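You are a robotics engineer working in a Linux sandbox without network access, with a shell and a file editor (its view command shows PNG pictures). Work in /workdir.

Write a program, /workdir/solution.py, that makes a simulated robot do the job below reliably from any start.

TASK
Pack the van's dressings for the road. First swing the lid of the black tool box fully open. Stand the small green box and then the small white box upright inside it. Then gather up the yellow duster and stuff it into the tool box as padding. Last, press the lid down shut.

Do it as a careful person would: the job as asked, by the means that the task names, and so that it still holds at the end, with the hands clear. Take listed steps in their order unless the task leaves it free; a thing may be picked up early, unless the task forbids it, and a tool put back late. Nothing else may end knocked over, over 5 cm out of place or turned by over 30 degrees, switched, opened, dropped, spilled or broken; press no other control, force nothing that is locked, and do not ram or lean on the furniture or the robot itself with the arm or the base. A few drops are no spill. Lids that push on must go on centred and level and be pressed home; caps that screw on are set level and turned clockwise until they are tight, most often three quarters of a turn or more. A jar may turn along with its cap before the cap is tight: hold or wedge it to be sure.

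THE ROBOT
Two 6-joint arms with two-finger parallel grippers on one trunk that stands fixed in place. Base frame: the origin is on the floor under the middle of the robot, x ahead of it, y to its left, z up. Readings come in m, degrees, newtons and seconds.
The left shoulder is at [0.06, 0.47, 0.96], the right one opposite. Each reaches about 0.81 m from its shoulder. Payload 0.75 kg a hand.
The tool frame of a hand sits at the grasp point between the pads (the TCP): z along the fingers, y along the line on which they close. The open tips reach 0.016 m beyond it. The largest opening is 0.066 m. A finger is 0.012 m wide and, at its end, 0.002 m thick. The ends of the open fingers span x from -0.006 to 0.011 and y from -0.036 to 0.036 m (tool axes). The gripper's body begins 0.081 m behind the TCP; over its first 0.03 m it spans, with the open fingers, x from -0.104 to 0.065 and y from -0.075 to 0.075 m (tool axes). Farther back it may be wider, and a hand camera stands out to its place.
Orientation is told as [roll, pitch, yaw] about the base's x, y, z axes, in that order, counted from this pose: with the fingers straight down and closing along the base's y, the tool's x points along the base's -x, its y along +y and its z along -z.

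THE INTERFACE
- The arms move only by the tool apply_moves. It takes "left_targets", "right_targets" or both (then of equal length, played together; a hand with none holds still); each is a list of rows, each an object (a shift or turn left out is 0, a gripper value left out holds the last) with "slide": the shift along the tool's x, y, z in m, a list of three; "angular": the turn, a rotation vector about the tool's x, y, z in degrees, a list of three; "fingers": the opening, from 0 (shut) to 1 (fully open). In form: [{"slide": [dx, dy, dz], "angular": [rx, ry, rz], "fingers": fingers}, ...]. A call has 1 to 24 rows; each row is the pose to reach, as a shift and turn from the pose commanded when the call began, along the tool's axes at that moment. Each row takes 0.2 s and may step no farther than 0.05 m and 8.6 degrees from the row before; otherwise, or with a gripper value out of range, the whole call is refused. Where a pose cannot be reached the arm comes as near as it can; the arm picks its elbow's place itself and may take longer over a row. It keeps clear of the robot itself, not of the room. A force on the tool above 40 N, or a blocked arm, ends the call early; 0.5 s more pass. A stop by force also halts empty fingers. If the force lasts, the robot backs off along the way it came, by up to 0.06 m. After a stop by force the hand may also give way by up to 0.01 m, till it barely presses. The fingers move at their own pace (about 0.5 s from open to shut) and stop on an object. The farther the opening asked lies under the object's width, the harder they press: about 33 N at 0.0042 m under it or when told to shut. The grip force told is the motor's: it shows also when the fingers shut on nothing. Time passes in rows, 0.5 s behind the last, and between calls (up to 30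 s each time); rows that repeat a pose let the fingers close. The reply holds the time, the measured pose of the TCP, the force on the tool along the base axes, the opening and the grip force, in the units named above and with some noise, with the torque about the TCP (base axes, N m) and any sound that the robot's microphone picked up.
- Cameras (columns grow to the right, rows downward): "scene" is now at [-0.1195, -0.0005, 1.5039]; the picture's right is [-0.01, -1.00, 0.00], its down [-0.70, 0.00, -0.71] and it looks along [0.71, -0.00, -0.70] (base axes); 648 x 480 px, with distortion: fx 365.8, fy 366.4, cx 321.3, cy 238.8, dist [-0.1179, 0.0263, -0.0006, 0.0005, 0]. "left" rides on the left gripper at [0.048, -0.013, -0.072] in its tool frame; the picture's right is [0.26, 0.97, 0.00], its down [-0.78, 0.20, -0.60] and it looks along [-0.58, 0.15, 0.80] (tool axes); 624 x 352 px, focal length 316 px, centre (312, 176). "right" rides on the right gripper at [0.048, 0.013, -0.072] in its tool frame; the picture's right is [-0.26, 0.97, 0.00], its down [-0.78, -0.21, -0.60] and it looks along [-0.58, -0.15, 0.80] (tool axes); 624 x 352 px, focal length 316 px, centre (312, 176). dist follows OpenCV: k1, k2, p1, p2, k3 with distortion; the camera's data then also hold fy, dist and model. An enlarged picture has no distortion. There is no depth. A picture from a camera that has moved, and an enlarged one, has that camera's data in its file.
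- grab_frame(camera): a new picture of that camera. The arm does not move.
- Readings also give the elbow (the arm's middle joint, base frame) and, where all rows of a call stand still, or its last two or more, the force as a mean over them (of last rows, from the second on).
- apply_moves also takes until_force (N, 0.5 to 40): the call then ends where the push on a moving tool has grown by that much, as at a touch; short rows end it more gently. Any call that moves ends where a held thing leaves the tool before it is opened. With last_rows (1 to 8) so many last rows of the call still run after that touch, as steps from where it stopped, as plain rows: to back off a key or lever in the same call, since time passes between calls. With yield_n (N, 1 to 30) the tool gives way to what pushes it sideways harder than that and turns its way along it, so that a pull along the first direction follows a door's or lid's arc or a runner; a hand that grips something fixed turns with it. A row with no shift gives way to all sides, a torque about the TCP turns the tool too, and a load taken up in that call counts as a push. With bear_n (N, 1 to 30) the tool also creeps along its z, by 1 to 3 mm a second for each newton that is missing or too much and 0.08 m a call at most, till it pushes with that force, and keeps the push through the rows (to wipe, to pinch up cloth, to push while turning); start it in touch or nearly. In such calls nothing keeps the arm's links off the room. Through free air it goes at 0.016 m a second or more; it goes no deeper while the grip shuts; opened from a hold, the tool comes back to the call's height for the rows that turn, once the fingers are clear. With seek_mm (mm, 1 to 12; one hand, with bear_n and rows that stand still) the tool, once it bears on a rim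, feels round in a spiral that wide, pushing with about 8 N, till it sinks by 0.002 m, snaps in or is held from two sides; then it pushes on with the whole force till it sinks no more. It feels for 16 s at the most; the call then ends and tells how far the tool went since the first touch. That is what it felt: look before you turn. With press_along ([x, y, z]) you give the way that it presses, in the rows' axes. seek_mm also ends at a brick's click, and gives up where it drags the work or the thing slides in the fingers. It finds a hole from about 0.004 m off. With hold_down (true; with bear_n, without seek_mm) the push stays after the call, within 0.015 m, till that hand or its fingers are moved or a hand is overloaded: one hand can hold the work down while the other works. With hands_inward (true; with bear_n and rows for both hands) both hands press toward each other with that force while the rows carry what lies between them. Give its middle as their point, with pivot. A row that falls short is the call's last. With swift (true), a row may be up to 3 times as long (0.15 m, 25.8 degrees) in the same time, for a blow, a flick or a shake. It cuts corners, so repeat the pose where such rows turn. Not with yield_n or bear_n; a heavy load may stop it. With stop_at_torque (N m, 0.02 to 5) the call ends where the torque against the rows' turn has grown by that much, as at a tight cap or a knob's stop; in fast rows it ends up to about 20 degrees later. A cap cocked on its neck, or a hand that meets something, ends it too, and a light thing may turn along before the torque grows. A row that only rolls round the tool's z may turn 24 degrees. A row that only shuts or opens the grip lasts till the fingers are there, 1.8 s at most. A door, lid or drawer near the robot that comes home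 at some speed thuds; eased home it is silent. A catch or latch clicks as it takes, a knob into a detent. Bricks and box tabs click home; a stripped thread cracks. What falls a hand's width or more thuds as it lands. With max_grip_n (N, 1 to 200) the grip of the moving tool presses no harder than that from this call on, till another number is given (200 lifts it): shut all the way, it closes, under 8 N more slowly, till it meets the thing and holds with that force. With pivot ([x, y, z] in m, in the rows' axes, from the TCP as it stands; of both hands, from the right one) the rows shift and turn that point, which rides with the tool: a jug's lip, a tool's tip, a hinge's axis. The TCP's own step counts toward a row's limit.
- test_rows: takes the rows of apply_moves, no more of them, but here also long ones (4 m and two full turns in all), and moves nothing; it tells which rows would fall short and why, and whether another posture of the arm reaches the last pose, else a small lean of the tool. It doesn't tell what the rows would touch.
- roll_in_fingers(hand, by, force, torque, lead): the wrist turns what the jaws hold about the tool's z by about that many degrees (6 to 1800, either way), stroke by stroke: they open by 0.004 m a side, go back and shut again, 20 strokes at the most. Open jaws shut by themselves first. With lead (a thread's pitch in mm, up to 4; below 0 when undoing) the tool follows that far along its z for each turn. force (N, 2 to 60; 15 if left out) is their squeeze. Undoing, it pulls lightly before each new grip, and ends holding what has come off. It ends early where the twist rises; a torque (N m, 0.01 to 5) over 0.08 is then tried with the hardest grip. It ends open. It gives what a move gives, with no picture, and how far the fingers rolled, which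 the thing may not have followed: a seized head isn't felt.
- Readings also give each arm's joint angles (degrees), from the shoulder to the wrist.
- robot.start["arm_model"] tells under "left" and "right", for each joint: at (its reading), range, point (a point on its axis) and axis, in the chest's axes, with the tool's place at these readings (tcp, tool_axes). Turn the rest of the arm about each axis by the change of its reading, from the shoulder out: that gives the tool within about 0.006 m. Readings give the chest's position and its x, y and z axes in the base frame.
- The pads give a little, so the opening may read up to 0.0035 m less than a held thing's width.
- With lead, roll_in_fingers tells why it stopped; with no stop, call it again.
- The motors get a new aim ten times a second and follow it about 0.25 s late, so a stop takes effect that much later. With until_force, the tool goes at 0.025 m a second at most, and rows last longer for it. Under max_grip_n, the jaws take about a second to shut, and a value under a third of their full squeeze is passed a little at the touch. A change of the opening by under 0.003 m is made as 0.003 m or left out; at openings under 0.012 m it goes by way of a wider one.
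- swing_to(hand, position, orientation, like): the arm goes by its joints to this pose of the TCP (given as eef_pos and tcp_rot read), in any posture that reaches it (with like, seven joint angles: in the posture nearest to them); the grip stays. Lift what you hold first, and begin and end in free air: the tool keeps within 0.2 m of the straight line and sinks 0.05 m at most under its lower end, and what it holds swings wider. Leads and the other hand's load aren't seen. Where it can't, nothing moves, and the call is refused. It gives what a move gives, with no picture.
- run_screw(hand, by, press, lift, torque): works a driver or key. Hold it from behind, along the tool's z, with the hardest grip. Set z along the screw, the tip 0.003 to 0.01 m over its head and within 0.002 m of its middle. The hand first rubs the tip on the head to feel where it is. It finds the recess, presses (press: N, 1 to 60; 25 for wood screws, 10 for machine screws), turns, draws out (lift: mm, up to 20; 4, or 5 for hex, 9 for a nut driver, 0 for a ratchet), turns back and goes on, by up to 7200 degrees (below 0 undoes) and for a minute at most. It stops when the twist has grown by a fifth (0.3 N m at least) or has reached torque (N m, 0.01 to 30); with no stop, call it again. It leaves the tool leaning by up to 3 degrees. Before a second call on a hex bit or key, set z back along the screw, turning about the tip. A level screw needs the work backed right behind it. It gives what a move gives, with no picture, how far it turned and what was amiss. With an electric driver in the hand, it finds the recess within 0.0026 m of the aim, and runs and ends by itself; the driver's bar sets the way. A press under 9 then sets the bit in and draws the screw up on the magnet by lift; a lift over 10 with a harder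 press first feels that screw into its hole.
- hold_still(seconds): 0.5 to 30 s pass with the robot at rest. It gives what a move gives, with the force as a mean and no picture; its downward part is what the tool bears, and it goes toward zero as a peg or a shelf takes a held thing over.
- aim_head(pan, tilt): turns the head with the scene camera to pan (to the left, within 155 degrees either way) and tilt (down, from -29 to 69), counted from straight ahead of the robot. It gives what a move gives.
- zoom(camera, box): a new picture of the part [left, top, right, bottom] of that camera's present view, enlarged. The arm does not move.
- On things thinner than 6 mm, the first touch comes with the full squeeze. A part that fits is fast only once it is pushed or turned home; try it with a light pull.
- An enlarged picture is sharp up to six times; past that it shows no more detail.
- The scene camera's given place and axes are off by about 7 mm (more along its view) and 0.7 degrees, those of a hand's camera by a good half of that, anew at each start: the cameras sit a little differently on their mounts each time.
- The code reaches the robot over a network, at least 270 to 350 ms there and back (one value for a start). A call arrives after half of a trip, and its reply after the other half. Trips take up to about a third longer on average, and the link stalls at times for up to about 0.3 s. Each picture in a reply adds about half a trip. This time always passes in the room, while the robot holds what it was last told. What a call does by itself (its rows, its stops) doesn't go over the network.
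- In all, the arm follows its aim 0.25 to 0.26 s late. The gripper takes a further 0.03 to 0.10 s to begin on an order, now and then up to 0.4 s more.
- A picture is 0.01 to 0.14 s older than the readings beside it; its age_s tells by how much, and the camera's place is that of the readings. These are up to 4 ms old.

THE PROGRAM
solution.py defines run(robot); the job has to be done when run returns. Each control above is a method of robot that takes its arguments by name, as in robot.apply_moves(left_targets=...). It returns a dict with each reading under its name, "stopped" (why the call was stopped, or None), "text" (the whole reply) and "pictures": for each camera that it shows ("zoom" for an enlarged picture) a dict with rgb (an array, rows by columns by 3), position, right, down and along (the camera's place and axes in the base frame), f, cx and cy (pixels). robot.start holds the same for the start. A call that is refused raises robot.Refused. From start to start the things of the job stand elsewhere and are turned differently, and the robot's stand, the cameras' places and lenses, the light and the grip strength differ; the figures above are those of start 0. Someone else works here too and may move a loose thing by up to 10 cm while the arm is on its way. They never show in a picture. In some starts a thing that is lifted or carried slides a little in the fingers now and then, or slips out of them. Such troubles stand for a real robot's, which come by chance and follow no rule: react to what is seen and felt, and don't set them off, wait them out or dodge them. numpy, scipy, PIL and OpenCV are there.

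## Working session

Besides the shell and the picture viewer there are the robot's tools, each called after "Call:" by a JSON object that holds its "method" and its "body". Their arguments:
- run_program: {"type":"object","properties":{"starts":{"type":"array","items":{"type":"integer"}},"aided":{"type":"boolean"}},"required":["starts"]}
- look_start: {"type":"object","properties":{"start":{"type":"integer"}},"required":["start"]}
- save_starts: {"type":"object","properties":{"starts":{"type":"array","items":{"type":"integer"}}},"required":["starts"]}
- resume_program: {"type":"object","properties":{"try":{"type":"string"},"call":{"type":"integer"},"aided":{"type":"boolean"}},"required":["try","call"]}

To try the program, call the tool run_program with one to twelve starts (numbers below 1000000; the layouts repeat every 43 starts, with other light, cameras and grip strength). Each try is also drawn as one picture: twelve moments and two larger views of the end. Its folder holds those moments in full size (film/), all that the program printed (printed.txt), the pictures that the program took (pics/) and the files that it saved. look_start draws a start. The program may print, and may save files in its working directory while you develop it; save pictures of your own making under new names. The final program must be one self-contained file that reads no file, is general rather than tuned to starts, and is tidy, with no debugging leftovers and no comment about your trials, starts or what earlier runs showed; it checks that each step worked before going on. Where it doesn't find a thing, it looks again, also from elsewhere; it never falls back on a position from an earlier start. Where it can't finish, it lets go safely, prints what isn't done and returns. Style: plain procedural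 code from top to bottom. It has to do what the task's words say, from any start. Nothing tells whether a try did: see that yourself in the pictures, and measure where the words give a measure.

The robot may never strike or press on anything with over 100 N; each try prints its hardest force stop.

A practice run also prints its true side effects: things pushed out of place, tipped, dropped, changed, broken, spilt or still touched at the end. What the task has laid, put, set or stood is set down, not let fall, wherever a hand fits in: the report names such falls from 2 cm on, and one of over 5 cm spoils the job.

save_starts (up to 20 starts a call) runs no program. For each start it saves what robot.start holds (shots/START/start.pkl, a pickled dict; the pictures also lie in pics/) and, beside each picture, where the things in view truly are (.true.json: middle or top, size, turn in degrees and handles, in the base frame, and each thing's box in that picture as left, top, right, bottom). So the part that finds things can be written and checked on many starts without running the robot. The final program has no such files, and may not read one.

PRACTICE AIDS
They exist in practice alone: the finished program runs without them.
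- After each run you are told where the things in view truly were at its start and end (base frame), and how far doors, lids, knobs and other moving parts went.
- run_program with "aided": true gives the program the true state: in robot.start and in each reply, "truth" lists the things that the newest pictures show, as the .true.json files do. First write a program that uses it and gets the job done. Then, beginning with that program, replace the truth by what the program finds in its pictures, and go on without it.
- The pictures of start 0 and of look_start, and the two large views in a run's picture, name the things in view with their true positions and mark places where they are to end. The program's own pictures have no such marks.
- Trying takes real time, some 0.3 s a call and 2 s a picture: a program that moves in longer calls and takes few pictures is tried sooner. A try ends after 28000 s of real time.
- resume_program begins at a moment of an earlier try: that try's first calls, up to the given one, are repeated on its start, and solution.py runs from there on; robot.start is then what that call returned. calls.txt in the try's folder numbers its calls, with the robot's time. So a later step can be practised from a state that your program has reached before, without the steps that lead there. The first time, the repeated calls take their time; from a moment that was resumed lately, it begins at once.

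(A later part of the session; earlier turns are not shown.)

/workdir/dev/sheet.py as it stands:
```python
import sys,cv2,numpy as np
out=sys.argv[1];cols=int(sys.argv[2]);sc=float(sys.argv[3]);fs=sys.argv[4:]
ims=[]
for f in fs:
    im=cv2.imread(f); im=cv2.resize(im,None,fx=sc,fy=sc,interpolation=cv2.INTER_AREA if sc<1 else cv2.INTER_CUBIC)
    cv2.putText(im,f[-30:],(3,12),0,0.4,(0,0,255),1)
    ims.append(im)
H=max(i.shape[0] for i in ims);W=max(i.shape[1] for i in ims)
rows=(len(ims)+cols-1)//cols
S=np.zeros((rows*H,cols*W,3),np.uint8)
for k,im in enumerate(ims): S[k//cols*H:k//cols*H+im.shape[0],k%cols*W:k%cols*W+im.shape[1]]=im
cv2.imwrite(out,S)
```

```bash
cd /workdir; cat src/f_*.py src/g_*.py | head -420
```

```text
# ---------------------------------------------------------------- measuring in pictures

EDGE_FACES = np.array([(a * np.eye(3)[i - 2], b * np.eye(3)[i - 1])
                       for i in range(3) for a in (-1, 1) for b in (-1, 1)])
EDGE_WAYS = np.repeat(np.eye(3), 4, 0)
MOVED = 0.12
GLIMPSED = 0.47
SEEN = 0.55


def view_of(picture, mount=np.zeros(6)):
    """A picture with its camera's pose, set right by a shift and a turn along the camera's own axes."""
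    axes = np.stack([picture[key] for key in ("right", "down", "along")], -1)
    return {**picture, "position": picture["position"] + axes @ mount[:3],
            "axes": axes @ Rotation.from_rotvec(mount[3:]).as_matrix()}


def project(view, points):
    x, y, z = np.moveaxis((np.float32(points) - np.float32(view["position"])) @ np.float32(view["axes"]), -1, 0)
    x, y = x / np.maximum(z, 0.01), y / np.maximum(z, 0.01)
    if "dist" in view:
        k1, k2, p1, p2 = map(float, view["dist"][:4])
        r = x * x + y * y
        bulge = 1 + r * (k1 + r * k2) + 2 * (p1 * y + p2 * x)
        x, y = x * bulge + p2 * r, y * bulge + p1 * r
    return float(view["cx"]) + float(view["f"]) * x, float(view["cy"]) + float(view.get("fy", view["f"])) * y


def sample(view, image, points):
    """The image's values at points of the room; not a number where they lie outside it."""
    u, v = (np.float32(c).reshape(len(points), -1) for c in project(view, points))
    values = cv2.remap(np.asarray(image, np.float32), u, v, cv2.INTER_LINEAR, borderValue=(np.nan,) * 4)
    return values.reshape(points.shape[:-1] + image.shape[2:])


def points_behind(view, mask, count):
    """Points of the room on the lines of sight of at most that many of the marked pixels."""
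    pixels = np.argwhere(mask)[::mask.sum() // count + 1, ::-1]
    slopes = (pixels - (view["cx"], view["cy"])) / view["f"]
    return view["position"] + view["axes"][:, 2] + slopes @ view["axes"][:, :2].T


def pixels_per_metre(view, point):
    return view["f"] / max((point - view["position"]) @ view["axes"][:, 2], 0.08)


def blur(image, pixels):
    return cv2.GaussianBlur(np.float32(image), (0, 0), max(pixels, 0.5))


def wipe(image, pixels):
    """The image without its dark specks and lines of up to that radius."""
    return cv2.morphologyEx(image, cv2.MORPH_CLOSE,
                            cv2.getStructuringElement(cv2.MORPH_ELLIPSE, (2 * max(round(pixels), 1) + 1,) * 2))


def balanced(view):
    """The logarithms of red, green and blue, counted from the picture's white."""
    levels = np.log(blur(view["rgb"], 0.5) + 10)
    whiteness = levels.min(-1) - np.ptp(levels, axis=-1)
    return levels - np.median(levels[whiteness >= np.percentile(whiteness, 88)], 0)


def unlike_black(view):
    """An image that is 0 on black things and 1 on light, blue or green ones."""
    levels = balanced(view)
    colour = np.maximum(blur(levels[..., 1:].max(-1) - levels[..., 0], 1) - 0.08, 0)
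    return wipe(np.clip((levels.max(-1) + 4 * colour + 1.05) / 0.7, 0, 1), 2)


def pale_yellow(view):
    red, green, blue = np.moveaxis(blur(balanced(view), 1), -1, 0)
    return (np.abs(red - green - 0.05) < 0.11) & (np.abs(green - blue - 0.6) < 0.3) & (green > -1.5)


def edge_points(view, cuboids, reach, radius=0.0, count=12):
    """For rows of cuboids with rounded edges: points just inside and just outside each edge,
    each edge's apparent length, and how many of its two faces are turned to the camera."""
    centres, frames, half = cuboids
    first, second = EDGE_FACES[:, 0], EDGE_FACES[:, 1]
    radius = np.reshape(radius, (-1, 1))
    middles, ways = (first + second) * (half - radius), EDGE_WAYS * half
    eye = (view["position"] - centres)[:, None] @ frames - middles
    a, b = (eye * first).sum(-1, keepdims=True), (eye * second).sum(-1, keepdims=True)
    outward = np.sign(a) * (a * second - b * first) / np.hypot(a, b)
    to_room = np.swapaxes(frames, -1, -2)
    runs = np.float32(np.linspace(-0.85, 0.85, count)[:, None] * (ways @ to_room)[:, :, None])
    inner, outer = (runs + np.float32(centres[:, None] + (middles + (radius + s) * outward) @ to_room)[:, :, None]
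                    for s in (-reach, reach))
    lengths = 2 * ways.sum(-1) * np.hypot(a, b)[..., 0] / np.linalg.norm(eye, axis=-1)
    return inner, outer, lengths, (a[..., 0] > 0) * 1 + (b[..., 0] > 0)


def first_hit(view, cuboids, points):
    """What part of the way to each point a ray from the camera goes before it meets the cuboid."""
    centres, frames, half = (np.float32(part) for part in cuboids)
    eye = (np.float32(view["position"]) - centres)[..., None, :] @ frames
    rays = (np.float32(points) - np.float32(view["position"])).reshape(len(points), -1, 3) @ frames + 1e-9
    middle, span = -eye / rays, half / np.abs(rays)
    enter, leave = (functools.reduce(pick, np.moveaxis(middle + s * span, -1, 0))
                    for pick, s in ((np.maximum, -1), (np.minimum, 1)))
    return np.where((enter < leave) & (leave > 0), enter, np.inf).reshape(points.shape[:-1])


def outline_score(view, image, cuboids, reach, radius=0.0, count=12, beside=None):
    """The length of outline along which the image rises outwards, less a part of the rest."""
    inner, outer, lengths, faces = edge_points(view, cuboids, reach, radius, count)
    support = np.nan_to_num(sample(view, image, outer) - sample(view, image, inner) - 0.2)
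    if beside is not None:
        support *= np.isinf(first_hit(view, (*beside[:2], beside[2] + 0.006), outer))
    return (support.mean(-1) * lengths * (faces == 1)).sum(-1)


def peaks(trials, scores, apart, count):
    """The best trials that differ from each other."""
    found = []
    for _ in range(count):
        found.append(trials[np.argmax(scores)])
        scores = np.where(np.all(np.abs(trials - found[-1]) < apart, -1), -np.inf, scores)
    return found


def refine(score, guess, spread, rounds):
    """Climb to a score's peak by drawing trials round the best ones so far."""
    rng = np.random.default_rng(0)
    shape = np.diag(spread) ** 2
    for _ in range(rounds):
        trials = rng.multivariate_normal(guess, shape, 160)
        best = trials[np.argsort(-score(trials))[:16]]
        shape = 0.3 * shape + 0.7 * (best - guess).T @ (best - guess) / len(best)
        guess = best.mean(0)
    return guess, score(guess[None])[0]


def mount_score(view, image, reach, mounts):
    """How well the deck's outline fits a picture if the camera is off by each of these shifts and turns."""
    undo = view["axes"] @ Rotation.from_rotvec(-mounts[:, 3:]).as_matrix() @ view["axes"].T
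    centres = view["position"] + apply(undo, DECK_MIDDLE - view["position"] - mounts[:, :3] @ view["axes"].T)
    return (outline_score(view, image, (centres, undo, DECK_HALF), reach, count=60)
            - 0.002 * ((mounts / MOUNT_ERROR) ** 2).sum(-1))


def camera_mount(view):
    """How the scene camera is off its given pose, from the robot's own deck."""
    mount, levels = np.zeros(6), balanced(view)
    for reach, spread in ((0.012, 1), (0.003, 0.5)):
        image = blur(levels.max(-1) - levels.min(-1) / 2, 0.6 * reach * pixels_per_metre(view, DECK_MIDDLE))
        mount = refine(functools.partial(mount_score, view, image, reach), mount, spread * MOUNT_ERROR, 25)[0]
    return mount


def table_back(view):
    """The x of the table's far edge, where its light top ends."""
    x, y = np.meshgrid(np.arange(0.15, 1.0, 0.001), np.arange(-0.45, -0.1, 0.01), indexing="ij")
    levels = sample(view, balanced(view)[..., 1], np.stack([x, y, 0 * x + TABLE_Z], -1))
    light = np.nan_to_num(np.clip((levels + 1.3) / 0.8, 0, 1))
    top = ndimage.uniform_filter1d(light, 301, 0, mode="constant", origin=150)
    fall = np.maximum(light[:-8] - light[8:], 0) * top[:-8] ** 8
    return x[np.argmax(blur(fall, 2).sum(1)), 0]


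def box_cuboids(trials):
    """Tub and lid of tool boxes given as rows of (x, y, yaw, lid angle)."""
    feet = np.column_stack([trials[:, :2], np.full(len(trials), TABLE_Z)])
    frames = turn(2, trials[:, 2])
    lids = frames @ turn(0, -trials[:, 3])
    tub, lid = (np.array([*(BOX_HALF + 0.0015), height / 2]) for height in (BOX_HEIGHT, LID_DEPTH + 0.003))
    return ((feet + UP * tub[2], frames, tub),
            (feet + apply(frames, HINGE) + apply(lids, [0, -HINGE[1], lid[2]]), lids, lid))


def box_score(view, image, reach, trials):
    tub, lid = box_cuboids(trials)
    rise = EDGE_FACES[:, :, 2].sum(-1)
    return (outline_score(view, image, tub, reach, 0.014 * (rise <= 0), beside=lid)
            + outline_score(view, image, lid, reach, 0.012 * (rise >= 0), beside=tub)
            - np.abs(trials[:, 3] - np.clip(trials[:, 3], 0, LID_OPEN + 0.05)))


def fit_box(view, trials):
    """The tool box that best fits a picture's dark outline, from rough trials, and its score."""
    scale = pixels_per_metre(view, np.array([*trials[:, :2].mean(0), TABLE_Z + BOX_HEIGHT]))
    rough, fair, fine = (functools.partial(box_score, view, blur(unlike_black(view), 0.6 * reach * scale), reach)
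                         for reach in (0.022, 0.008, 0.003))
    scores = np.concatenate([rough(part) for part in np.array_split(trials, len(trials) // 2000 + 1)])
    spread = np.array([0.015, 0.015, 0.08, 0.1])
    found = [refine(fair, guess, spread, 7) for guess in peaks(trials, scores, 5 * spread, 5)]
    return refine(fine, max(found, key=lambda fit: fit[1])[0], 0.25 * spread, 12)


def carton_images(view, name, scale):
    """The picture with its print wiped off and the named carton's marks as a fourth colour,
    and how much the surroundings of each place look like that carton."""
    levels = balanced(view)
    plain = wipe(levels, 0.002 * scale)
    red, green, blue = np.moveaxis(levels, -1, 0)
    paint = np.clip((np.minimum(green - red, 2 * (green - blue)) - 0.15) / 0.2, 0, 1) * (green > -2.1)
    paper = (plain[..., 1] > -1.1) & (np.ptp(plain, axis=-1) < 0.25)
    ink = np.clip((plain[..., 1] - green - 0.05) / 0.2, 0, 1) * paper
    near_paint, near_ink = np.minimum(3 * blur(paint, 0.008 * scale), 1), np.minimum(9 * blur(ink, 0.005 * scale), 1)
    if name == "green":
        near_ink *= np.minimum(3 * blur(near_paint, 0.01 * scale), 1)
        return np.dstack([plain, paint]), np.maximum(near_paint, near_ink)
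    return np.dstack([plain, ink]), near_ink * blur(paper, 0.002 * scale) - near_paint


def carton_cuboids(size, trials):
    """Cartons given as rows of (x, y, z, yaw, lean about x, lean about y)."""
    return trials[:, :3], turn(0, trials[:, 4]) @ turn(1, trials[:, 5]) @ turn(2, trials[:, 3]), size / 2


def carton_likeness(view, likeness, size, trials):
    centres, frames, half = carton_cuboids(size, trials)
    inside = 0.7 * half * np.array(list(itertools.product((-1, 0, 1), repeat=3)))
    return np.nan_to_num(sample(view, likeness, centres[:, None] + inside @ np.swapaxes(frames, -1, -2))).mean(-1)


def carton_edges(view, plain, cuboids, reach):
    """How sharply a picture changes across cartons' edges; parts behind dark things count a little."""
    inner, outer, lengths, faces = edge_points(view, cuboids, reach)
    within, inner, outer, beyond = (sample(view, plain, inner + t * (outer - inner)).reshape(-1, 12, 3, 4, 4).mean(-2)
                                    for t in (-1, 0, 1, 2))
    rise = outer - inner
    shading = np.nan_to_num(np.minimum((beyond - outer) * np.sign(rise), (inner - within) * np.sign(rise)))
    step = np.tanh(np.maximum(np.abs(rise) - 1.5 * np.maximum(shading, 0), 0)[..., :3].mean(-1) / 0.1)
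    step -= outer[..., 3] * (faces == 1)[..., None]
    hidden = ~(inner[..., 1] > -1.7) | np.isnan(step)
    weights = lengths * (faces > 0)
    return (np.where(hidden, 0.3, step).mean(-1) * weights).sum(-1) / weights.sum(-1)


def carton_score(view, plain, likeness, marks, size, reach, trials):
    """How well cartons match a picture by their edges and faces, with none of their marks left beside them."""
    centres, frames, half = carton_cuboids(size, trials)
    marks = np.broadcast_to(marks, (len(trials), *marks.shape))
    on, near = (np.isfinite(first_hit(view, (centres, frames, half + more), marks)).sum(-1) for more in (reach, 0.025))
    afloat = trials[:, 2] - size[2] / 2 - ground(trials[:, 0])
    doubt = (afloat / 0.1) ** 2 + (trials[:, 4:] ** 2).sum(-1) + 0.4 * (near - on) / (near + 3)
    return (carton_edges(view, plain, (centres, frames, half), reach)
            + carton_likeness(view, likeness, size, trials)) / 2 - doubt


def surprise(known, trials):
    """What speaks against cartons that are not where one was last known to be."""
    if known is None:
        return np.full(len(trials), MOVED)
    moved, turned = np.linalg.norm((trials - known)[:, :2], axis=-1), np.sin(trials[:, 3] - known[3])
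    return np.minimum(0.035 * ((moved / 0.02) ** 2 + (turned / 0.2) ** 2), MOVED)


def fit_carton(view, name, size, last, point, span, loose):
    """The carton of that size which best fits a picture within a span of a point, its score, and the surprise.
    A loose fit lets it lean and float, as it seems to do for a hand's camera."""
    scale = pixels_per_metre(view, point)
    plain, likeness = carton_images(view, name, scale)
    marks = points_behind(view, (plain[..., 3] > 0.3) & (likeness > 0.6), 150)
    rough, fine = (functools.partial(carton_score, view, blur(plain, 0.5 * reach * scale), likeness, marks, size, reach)
                   for reach in (0.004, 0.0016))
    x, y = grid(*(middle + np.linspace(-span, span, 2 * round(span / 0.01) + 1) for middle in point[:2]))
    places = np.column_stack([x, y, ground(x) + size[2] / 2, 0 * x, 0 * x, 0 * x])
    x, y, yaw = grid(np.linspace(-0.018, 0.018, 7), np.linspace(-0.018, 0.018, 7), rad(np.arange(0, 180, 15)))
    likely = peaks(places, carton_likeness(view, likeness, size, places), 0.03, 4) + [places[len(places) // 2]]
    trials = np.vstack([place + np.column_stack([x, y, 0 * x, yaw, 0 * x, 0 * x]) for place in likely])
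    scores = rough(trials)
    guesses = peaks(trials, scores, [0.008, 0.008, 0.02, 0.3, 1, 1], 5)
    known = None
    if last:
        (x, y, _), across = last["centre"], last["axes"][:, 1]
        known = np.array([x, y, ground(x) + size[2] / 2, np.arctan2(-across[0], across[1]), 0, 0])
        guesses += [known, trials[np.argmax(scores - surprise(known, trials))]]
    spread = np.array([0.004, 0.004, 0.006 * loose, 0.1, 0.04 * loose, 0.04 * loose])
    fit = max((refine(lambda rows: fine(rows) - surprise(known, rows), guess, spread, 10) for guess in guesses),
              key=lambda fit: fit[1])[0]
    top = fit[:3] + carton_cuboids(size, fit[None])[1][0, :, 2] * size[2] / 2
    yaw = fit[3] + np.pi * (last is not None and np.cos(fit[3] - known[3]) < 0)
    carton = {"centre": top - UP * size[2] / 2, "axes": turn(2, yaw), "size": size}
    return carton, fine(fit[None])[0], surprise(known, fit[None])[0]


def read_print(view, name, carton):
    """On an upright carton the lines of print run level, and lengthwise on its top; the heaviest are uppermost.
    For a carton fitted as upright: what share of its print runs the other way, and at which end it is heavier."""
    centre, axes, half = carton_block(carton)
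    scale = pixels_per_metre(view, centre)
    plain = blur(carton_images(view, name, scale)[0], 0.0015 * scale)
    eye = (view["position"] - centre) @ axes
    spots = np.stack(grid(*[np.linspace(-0.8, 0.8, 16)] * 2), -1)
    bands, weight = np.full(2, 1e-6), 0.0
    for i, facing in enumerate(np.maximum(np.abs(eye) / half - 1, 0)):
        face = np.insert(spots, i, np.sign(eye[i]), axis=1)
        _, light, _, marks = sample(view, plain, centre + (face * half) @ axes.T).T
        seen = (light > -1.7) | (marks > 0.5)
        marks = facing * np.where(seen, marks - marks[seen].sum() / max(seen.sum(), 1), 0)
        bands += [marks.reshape(16, 16).mean(axis).std() for axis in (1, 0)]
        weight += marks @ face[:, 0]
    return bands[0] / bands.sum(), np.sign(weight)


# ---------------------------------------------------------------- looking

def look(job, camera):
    picture = call(job, "grab_frame", camera=camera)["pictures"][camera]
    return view_of(picture, job["mount"] * (camera == "scene"))


def zoom_on(job, point, span):
    """An enlarged scene picture round a point, which spans about that length from top to bottom."""
    whole = np.array(job["view"]["rgb"].shape[1::-1])
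    half = whole / 2 * min(span * pixels_per_metre(job["view"], point) / whole[1], 1)
    middle = np.clip(project(job["view"], point), half, whole - half)
    reply = call(job, "zoom", camera="scene", box=[round(v) for v in (*(middle - half), *(middle + half))])
    return view_of(reply["pictures"]["zoom"], job["mount"])


def find_box(job):
    """Search the whole table for the tool box, turning the head if it is not in sight."""
    for pan, tilt in ((0, 50), (0, 42), (20, 50), (-20, 50)):
        call(job, "aim_head", pan=pan, tilt=tilt)
        view = job["view"] = look(job, "scene")
        job["back"] = table_back(view)
        trials = np.stack(grid(job["back"] - np.arange(0.06, 0.34, 0.03), np.arange(-0.45, 0.6, 0.03), HEADINGS,
                               [0, LID_POISED, LID_OPEN]), -1)
        dark = sample(view, blur(unlike_black(view), 12), box_cuboids(trials)[0][0]) < 0.7
        fit, score = fit_box(view, trials[dark]) if dark.any() else (None, 0)
        if score > 0.15:
            job["box"], job["lid"] = fit[:3], fit[3]
            return
    raise Failed("the tool box is not in sight")


def see_box(job):
    """Measure the tool box and its lid anew. What stands in the box has moved along with it."""
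    before = job["box"]
    near = np.linspace(-0.12, 0.12, 9)
    trials = np.stack(grid(before[0] + near, before[1] + near, before[2] + rad([-30, -15, 0, 15, 30]),
                           rad(np.arange(0, 106, 15))), -1)
    fit, score = fit_box(zoom_on(job, box_point(job["box"], 0.15 * UP), 0.68), trials)
    if score > 0.1:
        job["box"], job["lid"] = fit[:3], min(fit[3], LID_OPEN)
    else:
        find_box(job)
    for carton in job["cartons"].values():
        if in_box(before, carton["centre"]):
            carton["centre"] = box_point(job["box"], in_box_frame(before, carton["centre"]))
            carton["axes"] = turn(2, job["box"][2] - before[2]) @ carton["axes"]


def hidden_by_box(job, view, points, margin=0.0):
    """Which points the camera cannot see for the tool box, and for what may hang over its rim within a margin."""
    (*tub, half), lid = box_cuboids(np.array([[*job["box"], job["lid"]]]))
    return np.minimum(first_hit(view, (*tub, half + margin), points), first_hit(view, lid, points)) < 1


def wide_places(job):
    """Points round which a few enlarged scene pictures cover the table and the deck."""
    return ([np.array([job["back"] - TABLE_DEPTH / 2, y, TABLE_Z + 0.04]) for y in (-0.3, 0.1, 0.5)]
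            + [DECK_MIDDLE + (0.1, y, 0.04) for y in (-0.18, 0.18)])


def close_places(job):
    """Points all over the table for a hand's camera, first those that the tool box hides most."""
    x, y = grid(job["back"] - np.array([0.09, 0.27]), np.arange(-0.5, 0.7, 0.16))
    points = np.stack([x, y, 0 * x + TABLE_Z + 0.04], -1)
    around = points[:, None] + np.stack(grid(*[np.linspace(-0.08, 0.08, 5)] * 2, [0]), -1)
    outside = ~in_box(job["box"], around)
    hidden = hidden_by_box(job, job["view"], around.reshape(1, -1, 3)).reshape(outside.shape)
    return list(points[np.argsort(-(hidden * (0.2 + outside)).sum(-1), kind="stable")])


def measure_carton(job, name, view, point, by_hand):
    """Note where a picture shows the carton, upright or on a narrow side. False if it is at most glimpsed.
    A hand's camera is aimed less truly than the head's, so its answer is blended with the last one."""
    last, size = job["cartons"].get(name), CARTONS[name]
    carton, score, doubt = fit_carton(view, name, size, last, point, 0.15 if by_hand else 0.24, by_hand)
    best_glimpse, _ = job["glimpses"].get(name, (GLIMPSED, None))
    if score > best_glimpse:
        job["glimpses"][name] = score, carton["centre"]
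    if read_print(view, name, carton)[0] > 0.42:
        tipped = fit_carton(view, name, size[::-1], last, carton["centre"], 0.05, by_hand)
        share, way = read_print(view, name, tipped[0])
        if share > (0.5 if last and not upright(last) else 0.67):
            carton, score, doubt = tipped
            carton.update(axes=carton["axes"] @ turn(1, way * np.pi / 2), size=size)
    if score - doubt < SEEN or not by_hand and hidden_by_box(job, view, carton_points(carton)[None]).mean() > 0.5:
        return False
    if fit_carton(view, name, size[[0, 2, 1]], None, carton["centre"], 0.05, by_hand)[1] > score + 0.03:
        return False
    if by_hand and last and (miss := np.linalg.norm(last["centre"] - carton["centre"])) < 0.025:
        carton["centre"] += (last["centre"] - carton["centre"]) * 0.006 / max(miss, 0.012)
    job["cartons"][name] = carton
    job["glimpses"].pop(name, None)
    return True


def spot_carton(job, name, point):
    return measure_carton(job, name, zoom_on(job, point, 0.36), point, by_hand=False)


def spot_duster(job, view):
    """The middle of what a picture shows of the duster on the table or the deck, or None."""
    x, y = np.meshgrid(np.arange(0, job["back"], 0.005), np.arange(-0.6, 0.9, 0.005), indexing="ij")
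    points = np.stack([x, y, ground(x)], -1)
    borne = (x > job["back"] - TABLE_DEPTH) | (x < DECK_MIDDLE[0] + DECK_HALF[0])
    cloth = (sample(view, pale_yellow(view), points) > 0.5) & borne & ~hidden_by_box(job, view, points, 0.035)
    labels, count = ndimage.label(ndimage.binary_opening(cloth, iterations=2))
    patch = max((points[labels == k + 1] for k in range(count)), key=len, default=[])
    if len(patch) < 100:
        return None
    return patch[np.argmin(np.linalg.norm(patch - patch.mean(0), axis=-1))]


def cloth_at_box(job, view):
    """Where a picture shows the duster, in the plane of the tool box's rim: low inside, and on or over the rim."""
    x, y = np.meshgrid(*(np.arange(-half - 0.05, half + 0.05, 0.004) for half in BOX_HALF), indexing="ij")
    points = box_point(job["box"], np.stack([x, y, 0 * x + BOX_HEIGHT], -1))
    rays = points - view["position"]
    inside = in_box(job["box"], points, 0.008) & in_box(job["box"], points - 0.03 * rays / rays[..., 2:], 0.008)
    cloth = ndimage.binary_opening(sample(view, pale_yellow(view), points) > 0.5)
```

```bash
cd /workdir; cmp solution.py solution_v2.py && echo backup_ok; sed -n '/def shut_lid/,$p;/def press/,/^$/p' src/g_steps.py | head -150; grep -n "^def " src/g_steps.py src/d_move.py
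```

```text
backup_ok
def press_lid(job, force):
    plan = plan_lid_press(job)
    if not approach(job, plan, 0.0):
        return False
    side, (above, touch) = plan["side"], plan["poses"]
    slide_through(job, side, [shifted(touch, 0.004 * UP)], 0.012)
    bear(job, side, force, 18)
    take_over(job, side)
    slide_through(job, side, [above])
    return job["clicked"]

def shut_lid(job):
    job["clicked"], force = False, 18
    stood = job["box"][0] + job["drawn"]
    for _ in attempts(job, 8, "the lid is not pressed shut"):
        park(job)
        see_box(job)
        if job["lid"] > rad(25):
            lower_lid(job)
        elif job["drawn"] > 0:
            shift_box(job, np.clip(stood - job["box"][0], 0, 0.05) + 0.008)
            job["drawn"] = 0
        elif press_lid(job, 10 if job["clicked"] else force):
            return
        else:
            force = 30


# ---------------------------------------------------------------- the job

def withdraw(job, side):
    """Set down whatever the hand holds, right below it, and take the arm home if the way is known."""
    if job[side]["opening"] == 0 and holds_cloth(job, side):
        position, axes = pose_now(job, side)
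        touch_down(job, side, 0.5)
        set_fingers(job, side, RELEASE)
        slide_through(job, side, [(position, axes)])
    if "box" in job:
        travel(job, side, HOME)


def run(robot):
    job = {"robot": robot, "reply": robot.start, "left": {"opening": WIDEST}, "right": {"opening": WIDEST},
           "mount": np.zeros(6), "cartons": {}, "glimpses": {}, "drawn": 0.0, "clicked": False, "variety": 0.0,
           "random": np.random.default_rng(0)}
    to_do = ["open the lid", "stand the green box in", "stand the white box in", "stuff the duster in",
             "press the lid shut", "take the hands away"]
    for side in SHOULDER:
        take_over(job, side)
    try:
        survey(job)
        open_lid(job)
        to_do.pop(0)
        for name in CARTONS:
            find_carton(job, name)
        job["end"] = choose_end(job)
        for name in CARTONS:
            pack_carton(job, name)
            to_do.pop(0)
        pack_duster(job)
        to_do.pop(0)
        shut_lid(job)
        to_do.pop(0)
        park(job)
    except (Failed, robot.Refused) as failure:
        print(f"Stopped: {failure}. Not done: {', '.join(to_do)}.")
        for side in SHOULDER:
            withdraw(job, side)
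src/g_steps.py:5:def attempts(job, count, what):
src/g_steps.py:13:def park(job, sides=SHOULDER, lid_angles=()):
src/g_steps.py:21:def approach(job, plan, opening, alone=True, **options):
src/g_steps.py:36:def shift_box(job, distance):
src/g_steps.py:49:def lid_overlap(job):
src/g_steps.py:55:def open_lid(job):
src/g_steps.py:77:def views_of(job, point, count):
src/g_steps.py:87:def peer_at(job, name, point, count=1):
src/g_steps.py:96:def follow_glimpse(job, name):
src/g_steps.py:100:def find_carton(job, name):
src/g_steps.py:112:def holds_carton(job, side):
src/g_steps.py:116:def line_up(job, name, pick):
src/g_steps.py:138:def take_carton(job, name, pick):
src/g_steps.py:159:def stand_carton(job, name, plan, leeway):
src/g_steps.py:176:def set_down(job, name, plan):
src/g_steps.py:192:def pack_carton(job, name):
src/g_steps.py:212:def holds_cloth(job, side):
src/g_steps.py:216:def pinch_off_table(job, side, touch):
src/g_steps.py:232:def pinch_off_rim(job, side, astride):
src/g_steps.py:240:def take_duster(job, plan, on_rim):
src/g_steps.py:257:def lower_duster(job, plan):
src/g_steps.py:269:def fetch_duster(job, point):
src/g_steps.py:281:def check_duster(job):
src/g_steps.py:293:def find_duster(job):
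src/g_steps.py:312:def pack_duster(job):
src/g_steps.py:322:def draw_lid(job, plan):
src/g_steps.py:341:def lower_lid(job):
src/g_steps.py:361:def press_lid(job, force):
src/g_steps.py:373:def shut_lid(job):
src/g_steps.py:392:def withdraw(job, side):
src/g_steps.py:403:def run(robot):
src/d_move.py:5:def call(job, control, **arguments):
src/d_move.py:13:def reading_signs(side):
src/d_move.py:17:def joints_now(job, side):
src/d_move.py:21:def pose_now(job, side):
src/d_move.py:25:def grip_width(job, side):
src/d_move.py:29:def lead(side, q, slack):
src/d_move.py:35:def take_over(job, side):
src/d_move.py:49:def rows_to(job, side, commands):
src/d_move.py:57:def send(job, side, commands, **options):
src/d_move.py:76:def follow(job, side, path, pace=0.03, **options):
src/d_move.py:91:def settle(job, side):
src/d_move.py:105:def slide_through(job, side, poses, pace=0.025, **options):
src/d_move.py:115:def pressing(job, side, force):
src/d_move.py:120:def bear(job, side, force, rows, **options):
src/d_move.py:125:def touch_down(job, side, deepest):
src/d_move.py:134:def slide_to(job, side, pose, pace=0.025, within=0.012):
src/d_move.py:147:def set_fingers(job, side, opening, **options):
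src/d_move.py:152:def travel(job, side, goal, blocks=None, load=None, pace=0.045):
```

```bash
cd /workdir; cat > solution.py <<'EOF'
def run(robot):
    s = robot.start
    print(s.get("stopped"), {k: s[k] for k in s if "force" in k or "eef" in k})
EOF
cat src/d_move.py; sed -n 322,360p src/g_steps.py
```

```text
# ---------------------------------------------------------------- moving

def call(job, control, **arguments):
    reply = getattr(job["robot"], control)(**arguments)
    job["clicked"] |= "click" in reply["text"]
    if "t" in reply:
        job["reply"] = reply
    return reply


def reading_signs(side):
    return np.array([1, 1, 1, 1, 1, 1] if side == "right" else [-1, 1, 1, -1, 1, -1])


def joints_now(job, side):
    return rad(np.delete(job["reply"][side + "_joint angles"], 2)) * reading_signs(side)


def pose_now(job, side):
    return tool_pose(side, joints_now(job, side))


def grip_width(job, side):
    return job["reply"][side + "_grip_width"]


def lead(side, q, slack):
    """How far a command has to run ahead of each joint, against friction and the arm's weight."""
    reach = np.linalg.norm((tool_pose(side, q)[0] - SHOULDER[side])[:2])
    return rad(slack * [0.2, 0.4 + reach, 0.55, 0.1, 0.3, 0.1] - [0, 2.5 * reach, 0, 0, 0, 0])


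def take_over(job, side):
    """Command the posture that the arm is in, so that later rows count from a known pose."""
    arm = job[side]
    q = joints_now(job, side)
    arm.update(q=q, slack=np.zeros(6), trim=np.zeros(6), sent=q + lead(side, q, np.zeros(6)))
    position, axes = tool_pose(side, arm["sent"])
    try:
        call(job, "swing_to", hand=side, position=position.tolist(),
             orientation=Rotation.from_matrix(axes @ FINGERS_DOWN).as_euler("xyz", degrees=True).tolist(),
             like=list(job["reply"][side + "_joint angles"]))
    except job["robot"].Refused:
        arm["sent"] = q


def rows_to(job, side, commands):
    origin, axes = tool_pose(side, job[side]["sent"])
    positions, turns = tool_pose(side, commands)
    spins = Rotation.from_matrix(axes.T @ turns).as_rotvec(degrees=True)
    return [{"slide": slide.tolist(), "angular": spin.tolist(), "fingers": job[side]["opening"] / WIDEST}
            for slide, spin in zip((positions - origin) @ axes, spins)]


def send(job, side, commands, **options):
    """Play joint commands as rows. False if the arm was stopped or fell short."""
    arm = job[side]
    rows = []
    for command in commands:
        last = rows[-1] if rows else arm["sent"]
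        (p0, a0), (p1, a1) = tool_pose(side, last), tool_pose(side, command)
        parts = max(np.linalg.norm(p1 - p0) / 0.045, Rotation.from_matrix(a0.T @ a1).magnitude() / rad(7.8), 1)
        rows += list(np.linspace(last, command, int(np.ceil(parts)) + 1)[1:])
    for i in range(0, len(rows), 24):
        batch = np.array(rows[i:i + 24])
        reply = call(job, "apply_moves", **{side + "_targets": rows_to(job, side, batch)}, **options)
        arm["sent"] = batch[-1]
        if reply["stopped"] or "out of reach" in reply["text"]:
            take_over(job, side)
            return False
    return True


def follow(job, side, path, pace=0.03, **options):
    """Move through the postures, about `pace` for each row."""
    arm = job[side]
    path = np.vstack([arm["q"], path])
    along = np.concatenate([[0], np.cumsum(stride(path[1:], path[:-1]))])
    marks = np.linspace(0, along[-1], int(along[-1] / pace) + 2)[1:]
    commands = []
    for q in np.stack([np.interp(marks, along, joint) for joint in path.T], -1):
        arm["slack"] = np.clip(arm["slack"] + (q - arm["q"]) / rad(0.4), -1, 1)
        arm["trim"] = arm["trim"] * np.exp(-stride(q, arm["q"]) / 0.2)
        arm["q"] = q
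        commands.append(q + lead(side, q, arm["slack"]) + arm["trim"])
    return send(job, side, commands + commands[-1:], **options)


def settle(job, side):
    """Take out what is left between the wanted and the measured posture, unless something holds the tool back."""
    arm, before = job[side], np.inf
    for _ in range(3):
        left = np.linalg.norm(pose_now(job, side)[0] - tool_pose(side, arm["q"])[0])
        if left < 0.003 or left > 0.009 and abs(left - before) < 0.002:
            return
        miss, before = arm["q"] - joints_now(job, side), left
        way = np.sign(miss) * (np.abs(miss) * LEVER > 0.0012)
        arm["trim"] = arm["trim"] + np.clip(miss, -0.02, 0.02) * (way * arm["slack"] > 0.9)
        arm["slack"] = np.where(way != 0, way, arm["slack"])
        send(job, side, [arm["q"] + lead(side, arm["q"], arm["slack"]) + arm["trim"]] * 2)


def slide_through(job, side, poses, pace=0.025, **options):
    """Carry the tool from pose to pose on straight lines, without a halt."""
    poses = [tool_pose(side, job[side]["q"])] + list(poses)
    path = np.vstack([straight(side, a, b) for a, b in zip(poses, poses[1:])])
    usable = np.all((path > JOINT_LOW - rad(6)) & (path < JOINT_HIGH + rad(4)), -1)
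    usable[1:] &= stride(path[1:], path[:-1]) < 0.1
    count = int(np.cumprod(usable).sum())
    return count > 1 and follow(job, side, path[1:count], pace, **options) and count == len(path)


def pressing(job, side, force):
    """The options that make a move push down with that force."""
    return {"bear_n": force, "press_along": (-UP @ tool_pose(side, job[side]["sent"])[1]).tolist()}


def bear(job, side, force, rows, **options):
    """Creep down till the tool pushes with that force."""
    return send(job, side, [job[side]["sent"]] * rows, **pressing(job, side, force), **options)


def touch_down(job, side, deepest):
    """Lower the hand by feel, at most about that far, till it sinks no more."""
    heights = [np.inf, pose_now(job, side)[0][2]]
    while heights[-2] - heights[-1] > 0.003 and heights[1] - heights[-1] < deepest:
        bear(job, side, 3, 12)
        heights.append(pose_now(job, side)[0][2])
    take_over(job, side)


def slide_to(job, side, pose, pace=0.025, within=0.012):
    """Slide to a pose, also past a stop that the joints' friction causes. False if the tool is held back."""
    for _ in range(3):
        way = pose[0] - tool_pose(side, job[side]["q"])[0]
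        through = slide_through(job, side, [pose], pace)
        left = pose[0] - pose_now(job, side)[0]
        if through:
            return left @ way <= within * np.linalg.norm(way) and np.linalg.norm(left) < 0.02
        if np.linalg.norm(way) - np.linalg.norm(left) < 0.004:
            break
    return False


def set_fingers(job, side, opening, **options):
    job[side]["opening"] = opening
    return send(job, side, [job[side]["sent"]] * 2, **options)


def travel(job, side, goal, blocks=None, load=None, pace=0.045):
    """Go to a posture by a way that clears everything. False if there is none, or the arm is stopped."""
    blocks = (blocks or obstacles(job)) + arm_blocks(OTHER[side], job[OTHER[side]]["q"])
    opening = grip_width(job, side)
    path = plan_path(job[side]["q"], goal, lambda q: clearance(side, q, blocks, opening, load), job["random"])
    return path is not None and follow(job, side, np.array(path), pace)
def draw_lid(job, plan):
    """Pinch the lid and turn it almost to its balance, bearing down a little so that the box stays."""
    side, poses = plan["side"], plan["poses"]
    slide_to(job, side, poses[1], 0.015)
    settle(job, side)
    set_fingers(job, side, 0.0, max_grip_n=20)
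    way = [shifted(pose, -0.005 * UP) for pose in poses[1:4]]
    for _ in range(4):
        if grip_width(job, side) < 0.002:
            break
        slide_through(job, side, way, 0.014)
        see_box(job)
        if abs(job["lid"] - LID_HELD) < rad(2.5):
            return True
        shift = lid_point(job["box"], LID_HELD, (0, 0.16, 0)) - lid_point(job["box"], job["lid"], (0, 0.16, 0))
        way = [shifted(tool_pose(side, job[side]["q"]), shift)]
    return False


def lower_lid(job):
    """Push the lid past its balance from behind. Where no finger fits there, one hand first draws it
    forward for the other, and leaves before it falls: a falling lid would catch on the fingers."""
    push = plan_lid_push(job, np.linspace(job["lid"], min(LID_FALLS, job["lid"] - rad(15)), 4))
    pinch = max((plan_lid_pinch(job, side) for side in SHOULDER), key=lambda plan: plan["score"])
    if push["room"] > min(0.015, pinch["room"]) or job["lid"] < rad(85):
        ready = approach(job, push, 0.0)
    elif ready := approach(job, pinch, RELEASE):
        holder = pinch["side"]
        ready = draw_lid(job, pinch)
        push = plan_lid_push(job, np.linspace(job["lid"], LID_FALLS, 3), holder)
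        ready = ready and approach(job, push, 0.0, alone=False)
        set_fingers(job, holder, RELEASE)
        slide_to(job, holder, shifted(tool_pose(holder, job[holder]["q"]), -0.005 * UP, (0, 0, -0.06)))
        park(job, [holder], [LID_OPEN])
    if ready:
        slide_through(job, push["side"], push["poses"][1:], 0.016)
        job["lid"] = 0.0
```

Call:
{"method": "resume_program", "body": {"try": "042_start470", "call": 133}}

```text
start 470: the program ran to its end; ended at 323 s after 0 calls; force stops 1, the hardest at 40 N; side effects: none; picture: runs/043_start470/film.png
truly, at the start (base frame, m): tool box lid middle [0.378, 0.092, 1.12], turned to 68.0 degrees (shut 0.0, open 105.0); bandage box middle [0.324, -0.232, 0.912], turned 106.0 degrees; gauze box middle [0.432, -0.203, 0.92], turned -38.0 degrees; van duster middle [0.473, 0.45, 0.881], its own corners [[0.284, 0.546, 0.882], [0.296, 0.344, 0.881], [0.654, 0.36, 0.881], [0.643, 0.562, 0.881]], 100% lying open; tool box middle [0.483, 0.096, 0.941], turned 92.0 degrees; torch middle [0.42, 0.65, 0.902], turned -70.0 degrees; loading list board middle [0.641, 0.5, 1.242], turned -90.0 degrees; gate key middle [0.641, -0.305, 1.25], turned -90.0 degrees; cleaning list board middle [0.641, 0.3, 1.242], turned -90.0 degrees; daily check board middle [0.641, 0.7, 1.242], turned -90.0 degrees; kiosk key middle [0.641, -0.23, 1.25], turned -90.0 degrees
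truly, at the end (base frame, m): tool box lid middle [0.309, 0.09, 1.097], turned to 105.0 degrees (shut 0.0, open 105.0); van duster middle [0.479, 0.155, 0.954], its own corners [[0.496, 0.172, 0.897], [0.449, 0.183, 0.97], [0.48, 0.153, 0.923], [0.441, 0.117, 0.885]], 15% lying open; tool box middle [0.483, 0.096, 0.941], turned 92.0 degrees; torch middle [0.42, 0.65, 0.902], turned -70.0 degrees; loading list board middle [0.641, 0.5, 1.242], turned -90.0 degrees; gate key middle [0.641, -0.305, 1.25], turned -90.0 degrees; cleaning list board middle [0.641, 0.3, 1.242], turned -90.0 degrees; kiosk key middle [0.641, -0.23, 1.25], turned -90.0 degrees; daily check board middle [0.641, 0.7, 1.242], turned -90.0 degrees
truly, parts that move: tool box lid turns from 0 (shut) to 105 (open) degrees: 68 at the start, 68 to 105 on the way, 105 at the end
None {'left_eef_pos': [0.2985, 0.4693, 1.1543], 'left_wrist_force': [11.2, -0.5, 7.6], 'left_finger_force': 0.1, 'right_eef_pos': [0.2997, -0.4699, 1.1558], 'right_wrist_force': [3.2, 0.1, -7.2], 'right_finger_force': 0.2}
```

```bash
cd /workdir; cat > solution.py <<'EOF'
def run(robot):
    print(robot.start["text"])
    robot.grab_frame(camera="right")
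    robot.zoom(camera="scene", box=[230, 60, 620, 350])
EOF
sed -n 155,210p src/g_steps.py
```

```text
    slide_to(job, side, before)
    return False


def stand_carton(job, name, plan, leeway):
    """Carry the held carton to its place, set it down by feel, let go and rise.
    It stays in the hand if it comes to rest too high by more than the leeway, as on something else."""
    side, pick, pose = plan["side"], plan["pick"], plan["poses"][-1]
    balls = carton_balls(CARTONS[name])
    balls[:, :3] = (balls[:, :3] - pick["point"]) @ pick["held"]
    if not (approach(job, plan, 0.0, blocks=obstacles(job, [name]), load={"balls": balls, "hangs": False}, pace=0.025)
            and holds_carton(job, side)):
        return
    if all(slide_to(job, side, shifted(pose, height * UP), 0.012) for height in (0.06, 0.028)):
        touch_down(job, side, 0.04)
        if pose_now(job, side)[0][2] < pose[0][2] + leeway:
            set_fingers(job, side, RELEASE)
            job["cartons"][name] = plan["carton"]
    slide_to(job, side, plan["poses"][0])


def set_down(job, name, plan):
    """Stand the held carton down; if that fails, look at the box again and choose a place anew.
    One that rests high in more than one place has only slid down in the fingers."""
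    side, pick = plan["side"], plan["pick"]
    for attempt in attempts(job, 5, f"the {name} box cannot be set down"):
        stand_carton(job, name, plan, 0.04 if attempt else 0.02)
        if not holds_carton(job, side):
            return
        see_box(job)
        tried = plan["carton"]["centre"]
        centres, frames, cost = (deck_spots(name, side, pick, pick["lie"]) if tried[2] < TABLE_Z
                                 else box_spots(job, name))
        cost = cost + 0.02 * (np.linalg.norm(centres - tried, axis=-1) < 0.04)
        plan = {**plan, **plan_placing(job, side, name, (centres, frames, cost), [pick])}


def pack_carton(job, name):
    """Move the carton till it is seen upright in the box. If the hand finds it elsewhere, plan from that."""
    for _ in attempts(job, 10, f"the {name} box does not stand in the tool box"):
        expected, plan = job["cartons"][name], plan_transfer(job, name)
        if fits(job, plan) and line_up(job, name, plan["pick"]):
            if take_carton(job, name, plan["pick"]):
                set_down(job, name, plan)
        elif job["cartons"][name] is not expected:
            continue
        find_carton(job, name)
        if in_box(job["box"], job["cartons"][name]["centre"]) and upright(job["cartons"][name]):
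            return


# ---------------------------------------------------------------- the duster

CLOTH_PRESS = 18
CLOTH = {"balls": np.array([(0, 0, -0.06, 0.035), (0, 0, -0.12, 0.04), (0, 0, -0.18, 0.035)]), "hangs": True}
```

Call:
{"method": "resume_program", "body": {"try": "042_start470", "call": 34}}

```text
start 470: the program ran to its end; ended at 87 s after 2 calls; force stops 1, the hardest at 40 N; side effects: bandage box is still touched; picture: runs/044_start470/film.png
truly, at the start (base frame, m): tool box lid middle [0.378, 0.092, 1.12], turned to 68.0 degrees (shut 0.0, open 105.0); bandage box middle [0.324, -0.232, 0.912], turned 106.0 degrees; gauze box middle [0.432, -0.203, 0.92], turned -38.0 degrees; van duster middle [0.473, 0.45, 0.881], its own corners [[0.284, 0.546, 0.882], [0.296, 0.344, 0.881], [0.654, 0.36, 0.881], [0.643, 0.562, 0.881]], 100% lying open; tool box middle [0.483, 0.096, 0.941], turned 92.0 degrees; torch middle [0.42, 0.65, 0.902], turned -70.0 degrees; loading list board middle [0.641, 0.5, 1.242], turned -90.0 degrees; gate key middle [0.641, -0.305, 1.25], turned -90.0 degrees; cleaning list board middle [0.641, 0.3, 1.242], turned -90.0 degrees; daily check board middle [0.641, 0.7, 1.242], turned -90.0 degrees; kiosk key middle [0.641, -0.23, 1.25], turned -90.0 degrees
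truly, at the end (base frame, m): tool box lid middle [0.309, 0.09, 1.097], turned to 105.0 degrees (shut 0.0, open 105.0); bandage box middle [0.496, 0.036, 0.984], turned 78.0 degrees; gauze box middle [0.432, -0.203, 0.92], turned -38.0 degrees; van duster middle [0.473, 0.45, 0.881], its own corners [[0.284, 0.546, 0.882], [0.296, 0.344, 0.881], [0.654, 0.36, 0.881], [0.643, 0.562, 0.881]], 100% lying open; tool box middle [0.483, 0.096, 0.942], turned 92.0 degrees; ramp key middle [0.641, -0.155, 1.25], turned -90.0 degrees; torch middle [0.42, 0.65, 0.902], turned -70.0 degrees; loading list board middle [0.641, 0.5, 1.242], turned -90.0 degrees; kiosk key middle [0.641, -0.23, 1.25], turned -90.0 degrees; cleaning list board middle [0.641, 0.3, 1.242], turned -90.0 degrees; daily check board middle [0.641, 0.7, 1.242], turned -90.0 degrees; gate key middle [0.641, -0.305, 1.25], turned -90.0 degrees
truly, parts that move: tool box lid turns from 0 (shut) to 105 (open) degrees: 68 at the start, 68 to 105 on the way, 105 at the end
t: 86.3
left_eef_pos: [0.2992, 0.4699, 1.1548]
left_tcp_rot: [0.0, 0.9, -0.4]
left_wrist_force: [-0.3, 0.8, -1.5]
left_moment: [-0.04, -0.23, 0.0]
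left_grip_width: 0.0
left_finger_force: 16.1
left_joint angles: [0.1, -19.4, 0.0, 91.6, 0.0, 108.7, -0.3]
left_elbow: [0.0171, 0.47, 1.2631]
right_eef_pos: [0.4984, 0.0369, 1.0162]
right_tcp_rot: [1.0, -43.8, 76.8]
right_wrist_force: [-15.8, -13.7, -7.7]
right_moment: [0.18, -0.28, -0.15]
right_grip_width: 0.0385
right_finger_force: 11.9
right_joint angles: [42.2, 45.3, 0.0, 38.7, 27.7, 61.4, -40.9]
right_elbow: [0.249, -0.2991, 1.1292]
right joints allow a turn about the tool's z of: [210.0, -130.0]
chest position: [-0.0001, -0.0001, 0.96]
chest axes: [[1.0, 0.0, 0.0], [0.0, 1.0, 0.0], [0.0, 0.0, 1.0]]
head pan, tilt: [0.0, 50.0]
stops so far: 1, the hardest at 40 N
stopped in row 5 (right hand): the force on the tool passed its limit at 40 N (the readings are from after the stop); the commanded pose is now the measured one
```

```bash
cd /workdir; cp solution_v2.py solution.py; ls runs/044_start470/pics; cd dev; python3 sheet.py /tmp/s.jpg 2 1.0 $(ls ../runs/044_start470/pics/*.png | tail -2)
```

```text
047_right.json
047_right.png
048_zoom.json
048_zoom.png
```

View /tmp/s.jpg

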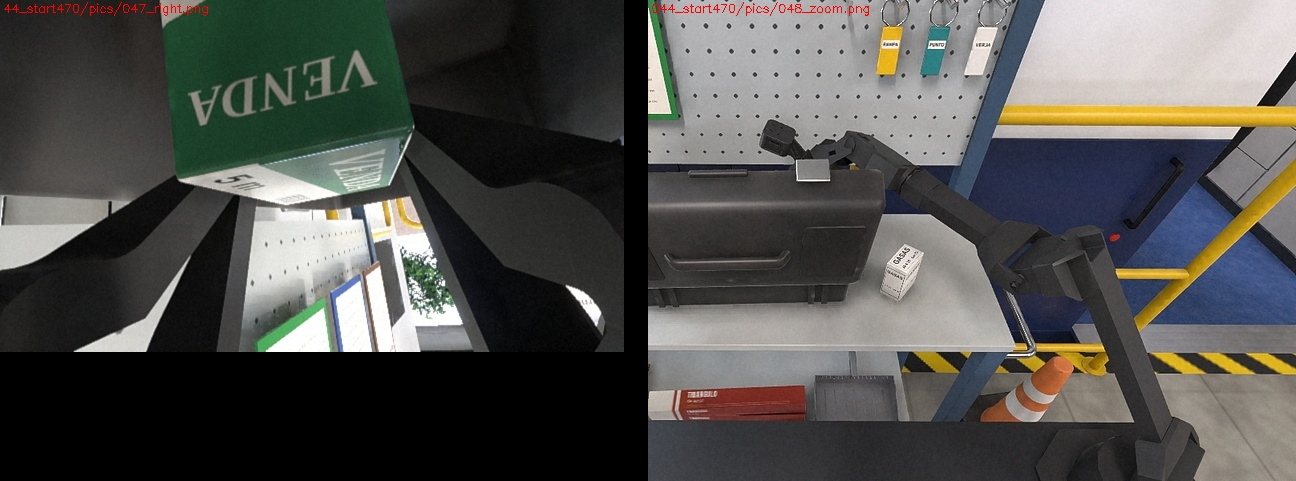

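```bash
cd /workdir; cat src/[a-g]_*.py | cmp - solution.py && cmp solution.py runs/042_start470/solution.py && echo restored; grep -nE "open\(|truth|pickle|imwrite|\.save|print\(" solution.py
```

```text
restored
1146:def read_print(view, name, carton):
1244:    if read_print(view, name, carton)[0] > 0.42:
1246:        share, way = read_print(view, name, tipped[0])
1722:        print(f"Stopped: {failure}. Not done: {', '.join(to_do)}.")
```

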